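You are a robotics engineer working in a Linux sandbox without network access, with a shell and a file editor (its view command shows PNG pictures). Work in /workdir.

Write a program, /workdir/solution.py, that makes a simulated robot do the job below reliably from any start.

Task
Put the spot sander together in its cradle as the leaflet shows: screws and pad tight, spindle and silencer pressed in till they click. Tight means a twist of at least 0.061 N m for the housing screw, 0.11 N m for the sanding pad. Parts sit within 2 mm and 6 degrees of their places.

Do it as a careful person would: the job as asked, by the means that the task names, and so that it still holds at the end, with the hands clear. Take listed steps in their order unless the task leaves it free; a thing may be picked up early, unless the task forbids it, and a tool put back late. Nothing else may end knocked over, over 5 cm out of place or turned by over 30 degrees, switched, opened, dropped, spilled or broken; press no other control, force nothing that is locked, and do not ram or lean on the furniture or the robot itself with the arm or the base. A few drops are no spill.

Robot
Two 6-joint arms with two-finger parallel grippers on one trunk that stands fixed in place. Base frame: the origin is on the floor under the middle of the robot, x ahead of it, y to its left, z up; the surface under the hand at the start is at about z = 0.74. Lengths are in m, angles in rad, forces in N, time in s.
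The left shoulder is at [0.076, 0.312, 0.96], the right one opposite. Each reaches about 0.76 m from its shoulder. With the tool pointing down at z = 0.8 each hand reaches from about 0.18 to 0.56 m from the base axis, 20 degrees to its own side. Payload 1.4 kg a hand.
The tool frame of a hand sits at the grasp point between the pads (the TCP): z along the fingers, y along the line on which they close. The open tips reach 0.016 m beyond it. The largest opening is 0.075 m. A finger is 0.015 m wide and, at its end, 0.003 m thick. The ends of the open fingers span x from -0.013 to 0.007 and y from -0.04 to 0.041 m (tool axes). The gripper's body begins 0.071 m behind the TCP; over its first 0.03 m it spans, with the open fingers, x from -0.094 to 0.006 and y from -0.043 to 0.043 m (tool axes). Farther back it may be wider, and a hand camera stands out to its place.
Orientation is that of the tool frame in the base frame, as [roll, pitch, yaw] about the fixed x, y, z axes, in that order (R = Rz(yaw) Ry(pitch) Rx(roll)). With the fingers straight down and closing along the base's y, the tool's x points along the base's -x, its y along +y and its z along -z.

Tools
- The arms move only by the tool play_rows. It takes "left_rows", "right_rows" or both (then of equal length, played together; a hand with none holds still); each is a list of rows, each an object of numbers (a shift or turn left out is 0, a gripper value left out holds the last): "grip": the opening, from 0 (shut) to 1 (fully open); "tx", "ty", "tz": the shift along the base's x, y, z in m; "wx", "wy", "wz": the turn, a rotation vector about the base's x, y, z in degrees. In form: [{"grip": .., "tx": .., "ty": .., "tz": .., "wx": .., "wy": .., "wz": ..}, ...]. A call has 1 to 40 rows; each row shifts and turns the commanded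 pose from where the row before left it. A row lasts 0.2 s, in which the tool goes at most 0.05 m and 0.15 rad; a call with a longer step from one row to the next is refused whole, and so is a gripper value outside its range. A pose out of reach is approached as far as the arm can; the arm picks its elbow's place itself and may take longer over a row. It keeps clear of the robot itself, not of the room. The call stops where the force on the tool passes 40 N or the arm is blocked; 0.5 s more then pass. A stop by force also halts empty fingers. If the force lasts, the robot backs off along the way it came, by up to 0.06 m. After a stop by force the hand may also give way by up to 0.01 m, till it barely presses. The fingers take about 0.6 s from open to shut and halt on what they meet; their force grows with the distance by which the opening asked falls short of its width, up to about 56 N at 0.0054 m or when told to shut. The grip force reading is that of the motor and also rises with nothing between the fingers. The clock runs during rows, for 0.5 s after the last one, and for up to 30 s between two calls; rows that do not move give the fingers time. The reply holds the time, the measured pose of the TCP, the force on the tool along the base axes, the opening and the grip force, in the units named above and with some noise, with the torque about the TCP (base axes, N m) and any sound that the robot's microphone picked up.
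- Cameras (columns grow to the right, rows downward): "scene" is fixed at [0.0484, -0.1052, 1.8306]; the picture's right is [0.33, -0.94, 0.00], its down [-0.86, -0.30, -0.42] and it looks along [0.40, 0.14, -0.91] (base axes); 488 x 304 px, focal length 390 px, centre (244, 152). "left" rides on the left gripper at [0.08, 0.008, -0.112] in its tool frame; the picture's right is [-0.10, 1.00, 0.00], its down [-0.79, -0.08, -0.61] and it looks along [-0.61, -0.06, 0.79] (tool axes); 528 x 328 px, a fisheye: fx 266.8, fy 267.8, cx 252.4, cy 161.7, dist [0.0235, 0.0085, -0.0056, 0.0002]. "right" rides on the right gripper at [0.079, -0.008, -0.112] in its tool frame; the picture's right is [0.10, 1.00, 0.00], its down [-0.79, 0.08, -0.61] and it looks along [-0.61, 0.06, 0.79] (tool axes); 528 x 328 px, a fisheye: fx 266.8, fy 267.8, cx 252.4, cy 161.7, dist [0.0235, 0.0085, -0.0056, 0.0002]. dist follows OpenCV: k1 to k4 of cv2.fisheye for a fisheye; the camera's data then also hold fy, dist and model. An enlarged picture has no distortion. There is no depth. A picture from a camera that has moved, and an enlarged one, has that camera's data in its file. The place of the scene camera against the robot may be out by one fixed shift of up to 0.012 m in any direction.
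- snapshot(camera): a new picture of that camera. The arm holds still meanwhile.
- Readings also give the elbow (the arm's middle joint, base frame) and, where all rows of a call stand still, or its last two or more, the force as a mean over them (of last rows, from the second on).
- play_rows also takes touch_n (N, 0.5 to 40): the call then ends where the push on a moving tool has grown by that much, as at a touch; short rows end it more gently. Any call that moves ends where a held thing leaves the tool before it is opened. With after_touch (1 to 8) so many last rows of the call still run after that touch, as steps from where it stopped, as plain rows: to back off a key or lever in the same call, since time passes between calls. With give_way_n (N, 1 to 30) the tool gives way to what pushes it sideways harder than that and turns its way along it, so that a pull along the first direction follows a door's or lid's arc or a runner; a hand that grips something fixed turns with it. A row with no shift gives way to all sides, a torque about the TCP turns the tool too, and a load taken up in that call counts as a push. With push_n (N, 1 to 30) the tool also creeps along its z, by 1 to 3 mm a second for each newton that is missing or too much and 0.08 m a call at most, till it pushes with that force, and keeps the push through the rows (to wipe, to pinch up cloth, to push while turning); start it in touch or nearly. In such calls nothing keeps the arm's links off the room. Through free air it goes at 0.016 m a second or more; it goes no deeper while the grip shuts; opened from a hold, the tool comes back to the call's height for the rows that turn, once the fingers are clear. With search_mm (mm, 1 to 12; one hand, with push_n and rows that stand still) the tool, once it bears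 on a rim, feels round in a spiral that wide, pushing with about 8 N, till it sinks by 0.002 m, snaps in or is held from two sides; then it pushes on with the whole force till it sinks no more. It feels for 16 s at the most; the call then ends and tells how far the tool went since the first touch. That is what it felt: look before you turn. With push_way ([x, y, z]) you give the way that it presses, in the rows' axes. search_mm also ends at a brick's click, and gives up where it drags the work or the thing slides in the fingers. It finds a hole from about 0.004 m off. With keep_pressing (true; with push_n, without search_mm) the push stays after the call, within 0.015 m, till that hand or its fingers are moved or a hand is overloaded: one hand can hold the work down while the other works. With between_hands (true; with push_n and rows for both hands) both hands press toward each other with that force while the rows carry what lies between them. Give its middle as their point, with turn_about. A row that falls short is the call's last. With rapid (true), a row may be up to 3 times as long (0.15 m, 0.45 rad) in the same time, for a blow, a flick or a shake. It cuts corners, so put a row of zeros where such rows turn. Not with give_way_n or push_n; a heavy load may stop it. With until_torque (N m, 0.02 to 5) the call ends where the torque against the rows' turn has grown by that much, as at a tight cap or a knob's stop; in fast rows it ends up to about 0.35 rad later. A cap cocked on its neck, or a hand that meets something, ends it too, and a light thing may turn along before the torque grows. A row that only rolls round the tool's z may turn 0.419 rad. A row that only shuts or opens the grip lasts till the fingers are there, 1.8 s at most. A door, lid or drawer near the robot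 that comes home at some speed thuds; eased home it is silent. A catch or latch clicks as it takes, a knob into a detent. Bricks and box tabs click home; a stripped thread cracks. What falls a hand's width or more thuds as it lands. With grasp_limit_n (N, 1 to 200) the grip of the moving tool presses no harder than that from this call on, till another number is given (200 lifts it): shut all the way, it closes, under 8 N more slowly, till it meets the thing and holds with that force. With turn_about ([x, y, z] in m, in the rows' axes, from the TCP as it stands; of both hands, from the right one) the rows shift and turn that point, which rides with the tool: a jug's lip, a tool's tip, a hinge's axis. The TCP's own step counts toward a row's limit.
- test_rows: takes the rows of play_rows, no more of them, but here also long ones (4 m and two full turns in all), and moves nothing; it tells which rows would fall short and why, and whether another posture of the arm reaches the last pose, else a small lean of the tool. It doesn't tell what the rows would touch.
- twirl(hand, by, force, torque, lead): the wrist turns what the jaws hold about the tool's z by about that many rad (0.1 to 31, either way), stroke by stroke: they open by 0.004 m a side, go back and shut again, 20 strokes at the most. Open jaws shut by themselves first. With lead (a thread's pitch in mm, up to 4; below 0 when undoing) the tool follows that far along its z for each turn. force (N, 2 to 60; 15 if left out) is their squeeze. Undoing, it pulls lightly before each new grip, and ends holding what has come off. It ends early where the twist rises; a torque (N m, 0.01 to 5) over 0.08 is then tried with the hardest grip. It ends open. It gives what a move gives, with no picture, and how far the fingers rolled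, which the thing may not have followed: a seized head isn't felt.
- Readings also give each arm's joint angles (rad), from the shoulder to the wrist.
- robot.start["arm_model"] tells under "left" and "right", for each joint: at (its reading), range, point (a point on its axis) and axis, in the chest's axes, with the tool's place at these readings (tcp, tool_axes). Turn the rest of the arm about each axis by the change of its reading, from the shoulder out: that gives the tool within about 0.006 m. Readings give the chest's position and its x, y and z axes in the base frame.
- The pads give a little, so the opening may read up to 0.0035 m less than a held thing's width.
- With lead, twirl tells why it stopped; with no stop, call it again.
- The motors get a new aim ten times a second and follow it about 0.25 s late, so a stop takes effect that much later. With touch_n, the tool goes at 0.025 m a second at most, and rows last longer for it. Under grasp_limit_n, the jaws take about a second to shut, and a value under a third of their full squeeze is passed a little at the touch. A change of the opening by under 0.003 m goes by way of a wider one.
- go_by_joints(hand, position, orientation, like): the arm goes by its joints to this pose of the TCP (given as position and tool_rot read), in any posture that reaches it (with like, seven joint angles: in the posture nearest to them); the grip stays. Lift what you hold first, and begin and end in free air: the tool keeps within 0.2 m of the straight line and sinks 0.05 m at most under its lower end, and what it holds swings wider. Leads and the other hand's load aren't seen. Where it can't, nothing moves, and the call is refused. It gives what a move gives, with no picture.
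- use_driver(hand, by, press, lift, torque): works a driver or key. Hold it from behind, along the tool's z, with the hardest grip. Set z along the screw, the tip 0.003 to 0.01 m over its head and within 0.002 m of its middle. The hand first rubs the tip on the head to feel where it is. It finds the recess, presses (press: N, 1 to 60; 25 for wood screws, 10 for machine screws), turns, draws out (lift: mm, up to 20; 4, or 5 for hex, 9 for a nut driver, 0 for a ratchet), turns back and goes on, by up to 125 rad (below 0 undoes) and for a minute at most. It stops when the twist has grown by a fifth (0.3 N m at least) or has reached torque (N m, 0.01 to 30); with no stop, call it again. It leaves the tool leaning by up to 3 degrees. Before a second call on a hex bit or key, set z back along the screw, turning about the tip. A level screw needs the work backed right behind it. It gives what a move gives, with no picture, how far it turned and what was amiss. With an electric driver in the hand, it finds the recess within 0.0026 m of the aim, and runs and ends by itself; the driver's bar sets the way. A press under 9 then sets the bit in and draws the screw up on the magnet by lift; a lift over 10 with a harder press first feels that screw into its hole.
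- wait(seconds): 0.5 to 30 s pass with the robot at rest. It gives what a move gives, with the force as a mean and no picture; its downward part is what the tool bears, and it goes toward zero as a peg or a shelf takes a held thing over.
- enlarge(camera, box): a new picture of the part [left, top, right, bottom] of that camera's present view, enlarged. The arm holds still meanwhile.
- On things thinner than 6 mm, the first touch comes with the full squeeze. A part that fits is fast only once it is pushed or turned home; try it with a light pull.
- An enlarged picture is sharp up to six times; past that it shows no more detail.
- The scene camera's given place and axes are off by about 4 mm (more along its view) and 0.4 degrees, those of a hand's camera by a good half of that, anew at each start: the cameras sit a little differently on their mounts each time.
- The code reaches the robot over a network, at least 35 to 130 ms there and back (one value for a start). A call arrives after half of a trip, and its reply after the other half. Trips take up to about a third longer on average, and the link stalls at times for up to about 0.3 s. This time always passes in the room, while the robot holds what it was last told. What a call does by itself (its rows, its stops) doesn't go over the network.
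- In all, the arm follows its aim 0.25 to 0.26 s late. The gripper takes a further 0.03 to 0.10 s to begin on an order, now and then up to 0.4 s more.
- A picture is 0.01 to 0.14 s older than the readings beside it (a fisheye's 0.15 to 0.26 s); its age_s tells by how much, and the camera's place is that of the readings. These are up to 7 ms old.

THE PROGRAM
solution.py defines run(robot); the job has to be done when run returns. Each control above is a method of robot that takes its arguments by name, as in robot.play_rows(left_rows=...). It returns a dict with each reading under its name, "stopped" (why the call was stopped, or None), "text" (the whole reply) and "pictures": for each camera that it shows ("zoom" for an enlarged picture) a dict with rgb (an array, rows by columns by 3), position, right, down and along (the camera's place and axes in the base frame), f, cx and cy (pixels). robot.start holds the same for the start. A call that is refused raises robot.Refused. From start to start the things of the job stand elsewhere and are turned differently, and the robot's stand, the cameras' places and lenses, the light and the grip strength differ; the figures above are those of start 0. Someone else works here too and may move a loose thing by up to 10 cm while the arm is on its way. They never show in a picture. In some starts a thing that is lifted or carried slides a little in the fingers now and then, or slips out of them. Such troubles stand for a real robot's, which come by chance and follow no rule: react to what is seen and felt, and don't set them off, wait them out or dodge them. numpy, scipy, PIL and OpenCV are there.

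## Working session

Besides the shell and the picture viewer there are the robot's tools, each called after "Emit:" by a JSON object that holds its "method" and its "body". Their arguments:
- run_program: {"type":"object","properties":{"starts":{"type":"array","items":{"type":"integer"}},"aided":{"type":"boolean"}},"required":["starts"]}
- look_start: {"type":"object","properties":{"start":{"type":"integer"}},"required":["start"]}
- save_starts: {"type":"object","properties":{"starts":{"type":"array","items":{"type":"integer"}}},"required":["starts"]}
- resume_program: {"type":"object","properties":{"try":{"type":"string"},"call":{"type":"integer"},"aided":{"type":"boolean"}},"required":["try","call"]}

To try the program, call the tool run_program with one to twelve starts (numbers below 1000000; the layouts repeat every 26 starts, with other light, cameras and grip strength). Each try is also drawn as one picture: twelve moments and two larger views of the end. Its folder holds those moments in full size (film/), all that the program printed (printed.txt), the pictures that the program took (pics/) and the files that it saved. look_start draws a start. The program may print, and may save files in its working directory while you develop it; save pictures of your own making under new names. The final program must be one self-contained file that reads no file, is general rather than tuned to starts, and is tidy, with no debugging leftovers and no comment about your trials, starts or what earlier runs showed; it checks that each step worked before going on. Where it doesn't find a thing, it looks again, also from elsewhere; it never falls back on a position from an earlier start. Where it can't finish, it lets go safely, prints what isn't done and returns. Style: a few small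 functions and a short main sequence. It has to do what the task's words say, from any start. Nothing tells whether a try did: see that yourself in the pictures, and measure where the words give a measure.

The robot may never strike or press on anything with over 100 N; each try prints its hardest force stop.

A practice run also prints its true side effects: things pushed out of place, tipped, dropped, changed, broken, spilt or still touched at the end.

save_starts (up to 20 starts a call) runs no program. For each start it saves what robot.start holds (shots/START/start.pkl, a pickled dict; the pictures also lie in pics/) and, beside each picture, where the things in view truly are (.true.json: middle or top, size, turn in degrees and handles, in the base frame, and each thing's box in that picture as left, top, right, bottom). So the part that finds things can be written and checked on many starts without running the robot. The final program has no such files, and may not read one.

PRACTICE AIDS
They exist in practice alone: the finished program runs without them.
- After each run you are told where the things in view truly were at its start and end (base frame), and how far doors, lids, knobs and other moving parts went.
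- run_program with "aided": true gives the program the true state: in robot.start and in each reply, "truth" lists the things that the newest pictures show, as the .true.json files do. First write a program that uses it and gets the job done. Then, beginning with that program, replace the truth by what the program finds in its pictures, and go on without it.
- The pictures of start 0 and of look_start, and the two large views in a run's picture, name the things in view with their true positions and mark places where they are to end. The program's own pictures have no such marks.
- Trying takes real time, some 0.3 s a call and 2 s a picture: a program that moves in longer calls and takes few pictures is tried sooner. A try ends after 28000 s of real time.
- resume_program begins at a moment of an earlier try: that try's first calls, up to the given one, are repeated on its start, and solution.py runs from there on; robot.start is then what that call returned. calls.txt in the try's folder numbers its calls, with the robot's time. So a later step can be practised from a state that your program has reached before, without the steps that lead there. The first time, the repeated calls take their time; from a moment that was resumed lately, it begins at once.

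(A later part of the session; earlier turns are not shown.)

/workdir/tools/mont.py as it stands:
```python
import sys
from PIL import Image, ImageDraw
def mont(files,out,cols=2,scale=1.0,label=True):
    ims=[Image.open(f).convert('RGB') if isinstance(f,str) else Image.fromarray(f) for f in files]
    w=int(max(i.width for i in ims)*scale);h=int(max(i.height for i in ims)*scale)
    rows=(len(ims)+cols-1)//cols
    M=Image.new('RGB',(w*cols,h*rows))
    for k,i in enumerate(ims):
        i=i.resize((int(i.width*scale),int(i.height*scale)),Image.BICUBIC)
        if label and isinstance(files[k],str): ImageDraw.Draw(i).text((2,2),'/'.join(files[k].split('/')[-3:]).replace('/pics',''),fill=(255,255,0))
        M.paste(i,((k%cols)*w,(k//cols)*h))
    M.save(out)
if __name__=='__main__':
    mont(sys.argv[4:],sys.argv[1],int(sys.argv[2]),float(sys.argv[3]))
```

Emit:
{"method": "run_program", "body": {"starts": [0,1,3,10], "aided": true}}

```text
start 0: the program ran to its end; ended at 86 s after 133 calls; force stops 0; side effects: none; picture: runs/004_start0/film.png
truly, at the start (base frame, m): ball bearing middle [0.324, 0.17, 0.744], turned 142.0 degrees; ball bearing middle [0.562, -0.151, 0.744], turned -36.0 degrees; bronze end plate middle [0.512, 0.108, 0.744], turned -149.0 degrees; slotted rotor middle [0.586, 0.084, 0.751], turned -70.0 degrees; motor cylinder middle [0.67, 0.258, 0.75], turned -108.0 degrees; grey end plate middle [0.382, -0.239, 0.744], turned 5.0 degrees; motor housing middle [0.578, -0.467, 0.768], turned 14.0 degrees; housing screw middle [0.485, -0.19, 0.777], turned -90.0 degrees; housing screw middle [0.485, -0.222, 0.777], turned -90.0 degrees; housing screw middle [0.485, -0.254, 0.777], turned -90.0 degrees; sander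 spindle middle [0.351, -0.112, 0.754], turned 113.0 degrees; exhaust silencer middle [0.485, -0.292, 0.79], turned -90.0 degrees; sanding pad middle [0.59, -0.235, 0.789], turned -90.0 degrees; tee handle hex key middle [0.589, -0.333, 0.806], turned -90.0 degrees
truly, at the end (base frame, m): ball bearing middle [0.324, 0.17, 0.744], turned 142.0 degrees; ball bearing middle [0.562, -0.151, 0.744], turned -36.0 degrees; bronze end plate middle [0.512, 0.108, 0.744], turned -149.0 degrees; slotted rotor middle [0.586, 0.084, 0.751], turned -70.0 degrees; motor cylinder middle [0.67, 0.258, 0.75], turned -108.0 degrees; rotor vane middle [0.57, 0.25, 0.757], turned 0.0 degrees; rotor vane middle [0.57, 0.216, 0.757], turned 0.0 degrees; rotor vane middle [0.57, 0.182, 0.757], turned 0.0 degrees; grey end plate middle [0.382, -0.239, 0.744], turned 5.0 degrees; motor housing middle [0.578, -0.467, 0.768], turned 14.0 degrees; housing screw middle [0.485, -0.19, 0.777], turned -90.0 degrees; housing screw middle [0.485, -0.222, 0.777], turned -90.0 degrees; housing screw middle [0.485, -0.254, 0.777], turned -90.0 degrees; sander spindle middle [0.351, -0.112, 0.754], turned 113.0 degrees; exhaust silencer middle [0.485, -0.292, 0.79], turned -90.0 degrees; sanding pad middle [0.59, -0.235, 0.789], turned -90.0 degrees
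194.3533480167389

start 1: the program ran to its end; ended at 91 s after 133 calls; force stops 0; side effects: none; picture: runs/004_start1/film.png
truly, at the start (base frame, m): ball bearing middle [0.318, -0.036, 0.744], turned 178.0 degrees; ball bearing middle [0.61, -0.177, 0.744], turned 131.0 degrees; bronze end plate middle [0.44, 0.127, 0.744], turned -71.0 degrees; slotted rotor middle [0.542, 0.079, 0.751], turned 165.0 degrees; motor cylinder middle [0.382, 0.037, 0.75], turned 103.0 degrees; grey end plate middle [0.334, -0.308, 0.744], turned -66.0 degrees; motor housing middle [0.386, -0.437, 0.768], turned -148.0 degrees; housing screw middle [0.485, -0.24, 0.777], turned -90.0 degrees; housing screw middle [0.485, -0.272, 0.777], turned -90.0 degrees; housing screw middle [0.485, -0.304, 0.777], turned -90.0 degrees; sander spindle middle [0.404, -0.309, 0.754], turned 175.0 degrees; exhaust silencer middle [0.485, -0.342, 0.79], turned -90.0 degrees; sanding pad middle [0.59, -0.285, 0.789], turned -90.0 degrees; tee handle hex key middle [0.589, -0.383, 0.806], turned -90.0 degrees
truly, at the end (base frame, m): ball bearing middle [0.318, -0.036, 0.744], turned 178.0 degrees; ball bearing middle [0.61, -0.177, 0.744], turned 131.0 degrees; bronze end plate middle [0.44, 0.127, 0.744], turned -71.0 degrees; slotted rotor middle [0.542, 0.079, 0.751], turned 165.0 degrees; motor cylinder middle [0.382, 0.037, 0.75], turned 103.0 degrees; rotor vane middle [0.57, 0.166, 0.757], turned 0.0 degrees; rotor vane middle [0.57, 0.132, 0.757], turned 0.0 degrees; grey end plate middle [0.334, -0.308, 0.744], turned -66.0 degrees; motor housing middle [0.386, -0.437, 0.768], turned -148.0 degrees; housing screw middle [0.485, -0.24, 0.777], turned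 -90.0 degrees; housing screw middle [0.485, -0.272, 0.777], turned -90.0 degrees; housing screw middle [0.485, -0.304, 0.777], turned -90.0 degrees; sander spindle middle [0.404, -0.309, 0.754], turned 175.0 degrees; exhaust silencer middle [0.485, -0.342, 0.79], turned -90.0 degrees; sanding pad middle [0.59, -0.285, 0.789], turned -90.0 degrees; tee handle hex key middle [0.589, -0.383, 0.806], turned -90.0 degrees
195.8733139038086

start 3: the program ran to its end; ended at 86 s after 133 calls; force stops 0; side effects: none; picture: runs/004_start3/film.png
truly, at the start (base frame, m): ball bearing middle [0.4, 0.205, 0.744], turned -166.0 degrees; ball bearing middle [0.564, -0.148, 0.744], turned 95.0 degrees; bronze end plate middle [0.616, 0.037, 0.744], turned -45.0 degrees; slotted rotor middle [0.666, 0.262, 0.751], turned 34.0 degrees; motor cylinder middle [0.397, 0.04, 0.75], turned 126.0 degrees; grey end plate middle [0.346, -0.063, 0.744], turned 153.0 degrees; motor housing middle [0.404, -0.375, 0.768], turned -102.0 degrees; housing screw middle [0.485, -0.19, 0.777], turned -90.0 degrees; housing screw middle [0.485, -0.222, 0.777], turned -90.0 degrees; housing screw middle [0.485, -0.254, 0.777], turned -90.0 degrees; sander spindle middle [0.375, -0.206, 0.754], turned -162.0 degrees; exhaust silencer middle [0.485, -0.292, 0.79], turned -90.0 degrees; sanding pad middle [0.59, -0.235, 0.789], turned -90.0 degrees; tee handle hex key middle [0.589, -0.333, 0.806], turned -90.0 degrees
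truly, at the end (base frame, m): ball bearing middle [0.4, 0.205, 0.744], turned -166.0 degrees; ball bearing middle [0.564, -0.148, 0.744], turned 95.0 degrees; bronze end plate middle [0.616, 0.037, 0.744], turned -45.0 degrees; slotted rotor middle [0.666, 0.262, 0.751], turned 34.0 degrees; motor cylinder middle [0.397, 0.04, 0.75], turned 126.0 degrees; rotor vane middle [0.57, 0.284, 0.757], turned 0.0 degrees; rotor vane middle [0.57, 0.25, 0.757], turned 0.0 degrees; rotor vane middle [0.57, 0.216, 0.757], turned 0.0 degrees; rotor vane middle [0.57, 0.182, 0.757], turned 0.0 degrees; grey end plate middle [0.346, -0.063, 0.744], turned 153.0 degrees; motor housing middle [0.404, -0.375, 0.768], turned -102.0 degrees; housing screw middle [0.485, -0.19, 0.777], turned -90.0 degrees; housing screw middle [0.485, -0.222, 0.777], turned -90.0 degrees; housing screw middle [0.485, -0.254, 0.777], turned -90.0 degrees; sander spindle middle [0.375, -0.206, 0.754], turned -162.0 degrees; exhaust silencer middle [0.485, -0.292, 0.79], turned -90.0 degrees
194.87740468978882

start 10: the program ran to its end; ended at 88 s after 133 calls; force stops 0; side effects: none; picture: runs/004_start10/film.png
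truly, at the start (base frame, m): ball bearing middle [0.442, 0.221, 0.744], turned -161.0 degrees; ball bearing middle [0.451, 0.112, 0.744], turned -165.0 degrees; bronze end plate middle [0.451, 0.295, 0.744], turned 17.0 degrees; slotted rotor middle [0.483, 0.37, 0.751], turned -119.0 degrees; motor cylinder middle [0.363, 0.126, 0.75], turned -137.0 degrees; rotor vane middle [0.57, 0.318, 0.757], turned 0.0 degrees; rotor vane middle [0.57, 0.284, 0.757], turned 0.0 degrees; rotor vane middle [0.57, 0.25, 0.757], turned 0.0 degrees; grey end plate middle [0.356, -0.314, 0.744], turned -139.0 degrees; motor housing middle [0.542, -0.43, 0.768], turned -9.0 degrees; housing screw middle [0.485, -0.19, 0.777], turned -90.0 degrees; housing screw middle [0.485, -0.222, 0.777], turned -90.0 degrees; housing screw middle [0.485, -0.254, 0.777], turned -90.0 degrees; sander spindle middle [0.382, -0.16, 0.754], turned 99.0 degrees; exhaust silencer middle [0.485, -0.292, 0.79], turned -90.0 degrees; sanding pad middle [0.59, -0.235, 0.789], turned -90.0 degrees
truly, at the end (base frame, m): ball bearing middle [0.442, 0.221, 0.744], turned -161.0 degrees; ball bearing middle [0.451, 0.112, 0.744], turned -165.0 degrees; bronze end plate middle [0.451, 0.295, 0.744], turned 17.0 degrees; slotted rotor middle [0.483, 0.37, 0.751], turned -119.0 degrees; motor cylinder middle [0.363, 0.126, 0.75], turned -137.0 degrees; rotor vane middle [0.57, 0.284, 0.757], turned 0.0 degrees; rotor vane middle [0.57, 0.25, 0.757], turned 0.0 degrees; rotor vane middle [0.57, 0.216, 0.757], turned 0.0 degrees; rotor vane middle [0.57, 0.182, 0.757], turned 0.0 degrees; grey end plate middle [0.356, -0.314, 0.744], turned -139.0 degrees; motor housing middle [0.542, -0.43, 0.768],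 turned -9.0 degrees; housing screw middle [0.485, -0.19, 0.777], turned -90.0 degrees; housing screw middle [0.485, -0.222, 0.777], turned -90.0 degrees; housing screw middle [0.485, -0.254, 0.777], turned -90.0 degrees; sander spindle middle [0.382, -0.16, 0.754], turned 99.0 degrees; exhaust silencer middle [0.485, -0.292, 0.79], turned -90.0 degrees
198.21936964988708
```

```bash
cd /workdir; ls runs; tail runs/00[4-9]*/printed.txt
```

```text
002_start0
003_start0
004_start0
004_start1
004_start10
004_start3
==> runs/004_start0/printed.txt <==
194.3533480167389

==> runs/004_start1/printed.txt <==
195.8733139038086

==> runs/004_start10/printed.txt <==
198.21936964988708

==> runs/004_start3/printed.txt <==
194.87740468978882
```

```bash
cd /workdir
cat > tools/v1.py <<'E'
import sys,pickle;sys.path[:0]=['src','tools']
from mont import mont
L=pickle.load(open('runs/004_start0/log.pkl','rb'))
P=[x for x in L if 'pic' in x]
print([(i,x['hand'][0],x['tag'],x['pic']['f']) for i,x in enumerate(P) if x['tag']!='step'])
mont([P[i]['pic']['rgb'] for i in(0,1,2,5,6,7,8,53,55)],'v/a.png',3,1.1)
E
python3 tools/v1.py
```

```text
[(0, 'l', 'fing', 504.5), (1, 'l', 'fing', 504.5), (2, 'l', 'fing', 504.5), (3, 'l', 'fing', 504.5), (4, 'l', 'cradle', 541.6), (5, 'l', 'cradle', 612.5), (6, 'l', 'cradle', 505.6), (7, 'l', 'cradle', 542.8), (8, 'l', 'cradle', 586.1), (9, 'l', 'cradle', 760.7), (10, 'l', 'cradle', 861.3), (11, 'l', 'cradle', 562.9), (48, 'r', 'fing', 510.9), (49, 'r', 'fing', 510.9), (50, 'r', 'fing', 510.9), (51, 'r', 'fing', 510.9), (52, 'r', 'cradle', 537.6), (53, 'r', 'cradle', 576.3), (54, 'r', 'cradle', 468.6), (55, 'r', 'cradle', 514.3), (56, 'r', 'cradle', 557.0), (57, 'r', 'cradle', 701.2), (58, 'r', 'cradle', 808.2), (59, 'r', 'cradle', 515.7)]
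```

View /workdir/v/a.png

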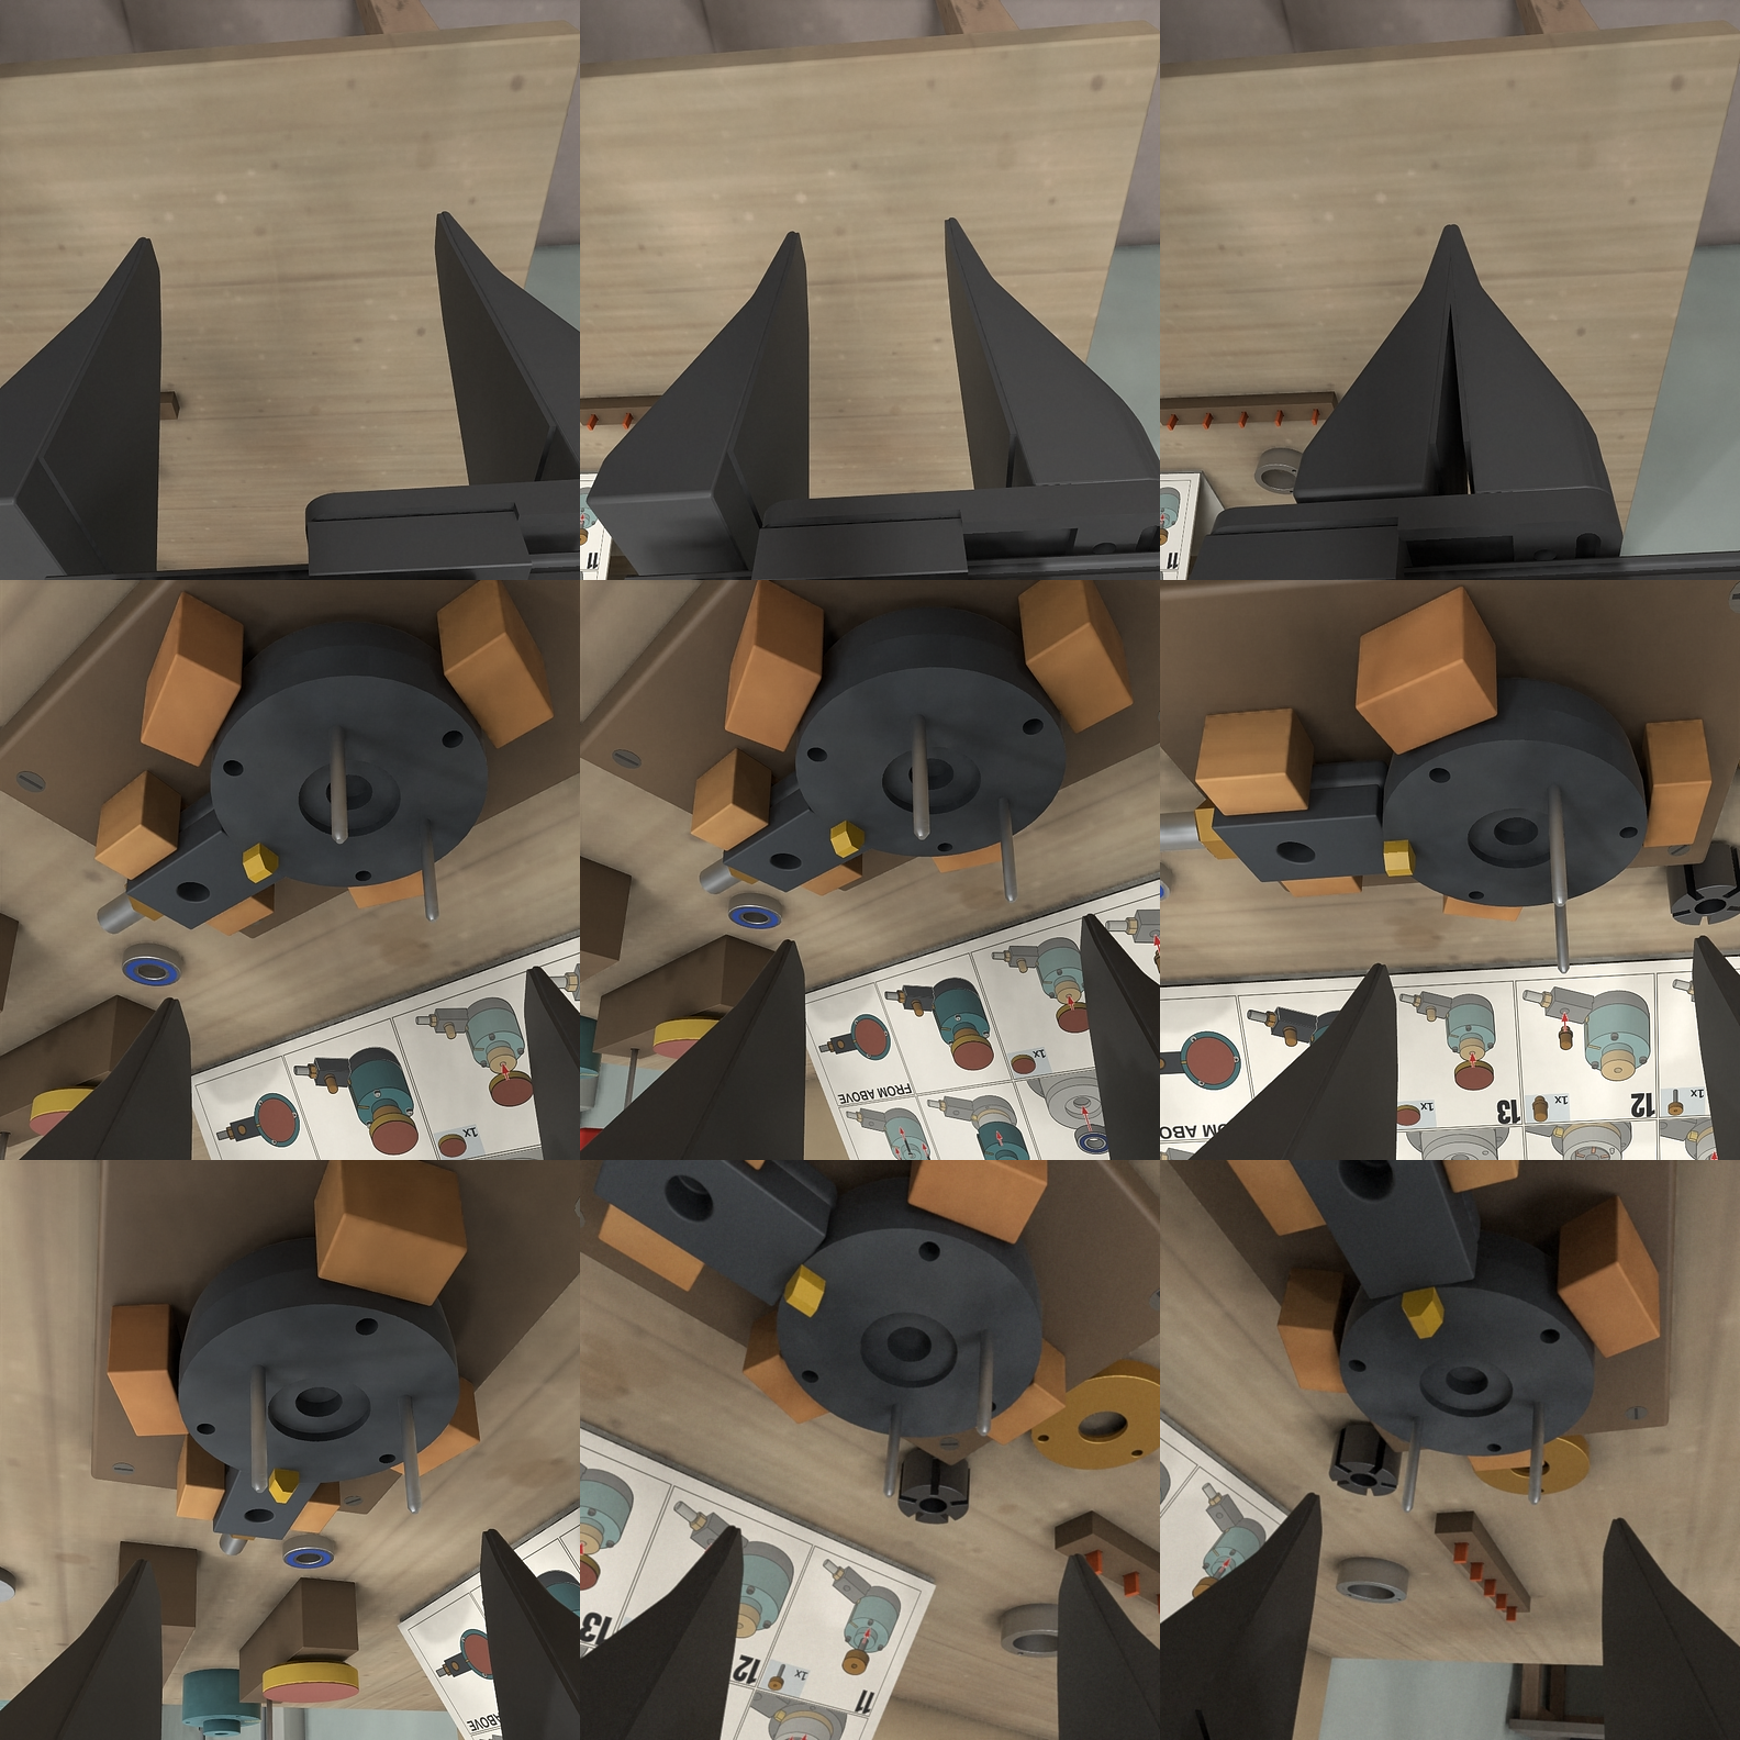

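```bash
cd /workdir; cat > tools/bp.py <<'E'
import json,numpy as np
np.set_printoptions(precision=1,suppress=True,linewidth=200)
def cam(n):
    return json.load(open(f'runs/002_start0/pics/{n+1:03d}_zoom.json'))
def bp(n,pts,z,off=(0,0)):
    c=cam(n);out=[]
    for u,v in pts:
        u=(u-off[0])/1.8;v=(v-off[1])/1.8
        d=np.array(c['along'])+np.array(c['right'])*(u-c['cx'])/c['f']+np.array(c['down'])*(v-c['cy'])/c['f']
        p=np.array(c['position']);out.append((p+d*(z*.001+.74-p[2])/d[2])[:2]*1000)
    return np.array(out)
O=bp(5,[(424,268)],32)[0];print(O)
def s(t,n,pts,z,off=(0,0),o=None):
    p=bp(n,pts,z,off)-(O if o is None else bp(n,[o],z,off)[0]);print(t,p.round(1).tolist(),'r',np.hypot(*p.T),'a',np.degrees(np.arctan2(p[:,1],p[:,0])))
s('plate',5,[(292,109),(733,240),(641,528),(187,386)],12)
s('pscrew',5,[(312,139),(694,255),(618,491),(225,366)],12)
s('holes',5,[(336,241),(493,213),(444,352)],32)
s('pins',5,[(411,209),(374,309)],32)
s('key,sil',5,[(517,295),(603,325)],32)
s('handle',5,[(535,270),(662,307),(641,378),(513,342)],32)
for b in([(290,198),(331,208),(308,272),(266,263)],[(388,375),(468,375),(468,416),(388,416)],[(488,147),(547,188),(522,220),(463,177)],[(599,252),(662,270),(652,300),(590,282)],[(564,359),(628,378),(617,408),(553,390)]):
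    s('blk',5,b,32)
s('bronze',5,[(107,201),(216,181),(193,219),(243,219)],8,o=(168,219))
s('rotor',5,[(327,49),(303,22),(270,36),(270,69),(305,75),(313,50)],22,o=(295,50))
s('cyl',6,[(1292,79),(1219,155),(1286,137),(1338,137),(1233,137),(1359,135),(1204,135)],20,(878,0),o=(1281,135))
s('vrack',6,[(988,285),(1440,422),(1417,478),(963,340)],12,(878,0))
s('grey',8,[(1161,1007),(1274,1035),(1263,990),(1239,993)],8,(878,547),o=(1223,991))
s('srack',8,[(1139,594),(1113,690),(1629,797)],44,(878,547))
s('prack',7,[(157,711),(130,805),(657,962),(675,865)],44,(0,547))
s('hous',10,[(1201,1297),(1422,1315),(1332,1484),(1304,1231),(1309,1285)],46,(878,1094),o=(1319,1366))
s('boss',10,[(1407,1355),(1363,1349)],56,(878,1094),o=(1337,1349))
E
python3 tools/bp.py
```

```text
[516.8  12.6]
plate [[54.1, 68.5], [56.2, -100.1], [-60.8, -100.3], [-62.5, 67.3]] r [ 87.3 114.8 117.3  91.8] a [  51.7  -60.7 -121.2  132.9]
pscrew [[44.8, 57.5], [45.8, -88.4], [-50.3, -88.8], [-50.8, 57.2]] r [ 72.9  99.6 102.   76.5] a [  52.   -62.6 -119.5  131.6]
holes [[-0.2, 32.9], [28.6, -16.5], [-28.4, -16.7]] r [32.9 33.  33. ] a [  90.4  -30.  -149.5]
pins [[20.5, 11.6], [-20.8, 11.7]] r [23.6 23.9] a [ 29.6 150.8]
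key,sil [[0.8, -34.3], [-0.3, -66.3]] r [34.3 66.3] a [-88.6 -90.2]
handle [[12.2, -37.4], [13.2, -84.0], [-15.2, -84.7], [-16.8, -38.4]] r [39.3 85.  86.1 41.9] a [ -72.   -81.1 -100.2 -113.7]
blk [[10.4, 53.9], [11.5, 38.8], [-15.0, 38.3], [-16.5, 53.5]] r [54.9 40.4 41.1 56. ] a [ 79.1  73.5 111.3 107.2]
blk [[-43.1, -1.0], [-33.9, -27.4], [-48.6, -32.1], [-57.7, -5.9]] r [43.1 43.6 58.2 58. ] a [-178.7 -141.1 -146.5 -174.2]
blk [[53.1, -6.8], [44.4, -31.8], [29.3, -27.1], [38.7, -2.0]] r [53.5 54.6 40.  38.7] a [ -7.3 -35.6 -42.8  -2.9]
blk [[26.3, -56.8], [26.9, -79.9], [14.6, -79.9], [14.1, -57.2]] r [62.6 84.3 81.2 58.9] a [-65.1 -71.4 -79.6 -76.2]
blk [[-17.1, -57.2], [-16.7, -80.4], [-28.7, -80.1], [-29.6, -57.1]] r [59.7 82.2 85.1 64.3] a [-106.7 -101.7 -109.7 -117.4]
bronze [[-0.5, 23.6], [20.3, -11.3], [3.0, -8.6], [9.0, -25.9]] r [23.6 23.2  9.1 27.4] a [ 91.2 -29.2 -70.9 -70.9]
rotor [[4.3, -11.0], [12.1, 1.1], [2.5, 10.7], [-10.5, 6.1], [-8.6, -6.9], [2.2, -6.3]] r [11.8 12.1 11.  12.1 11.1  6.6] a [ -68.8    5.1   76.8  149.9 -141.4  -70.9]
cyl [[23.5, 5.2], [-15.1, 17.7], [-0.2, -2.0], [5.9, -19.6], [-6.4, 15.9], [9.1, -26.3], [-9.0, 26.0]] r [24.1 23.3  2.  20.4 17.1 27.9 27.5] a [ 12.4 130.4 -95.8 -73.2 112.  -70.9 109.1]
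vrack [[67.6, 323.8], [68.3, 153.8], [45.2, 153.5], [44.2, 323.0]] r [330.8 168.3 160.  326. ] a [78.2 66.1 73.6 82.2]
grey [[-13.0, 19.6], [-9.6, -21.1], [5.1, -13.5], [1.2, -5.6]] r [23.5 23.2 14.4  5.7] a [ 123.5 -114.4  -69.4  -78.2]
srack [[-7.2, -181.1], [-46.7, -181.6], [-25.4, -366.5]] r [181.2 187.5 367.4] a [ -92.3 -104.4  -94. ]
prack [[96.4, -205.9], [60.6, -205.6], [62.2, -376.1], [97.3, -375.5]] r [227.4 214.4 381.2 388. ] a [-64.9 -73.6 -80.6 -75.5]
hous [[9.3, 31.9], [23.2, -23.5], [-31.4, -7.7], [36.9, 9.1], [21.9, 5.7]] r [33.3 33.  32.4 38.  22.7] a [  73.8  -45.4 -166.2   13.8   14.5]
boss [[4.3, -17.3], [2.2, -6.3]] r [17.8  6.7] a [-76.2 -70.9]
```

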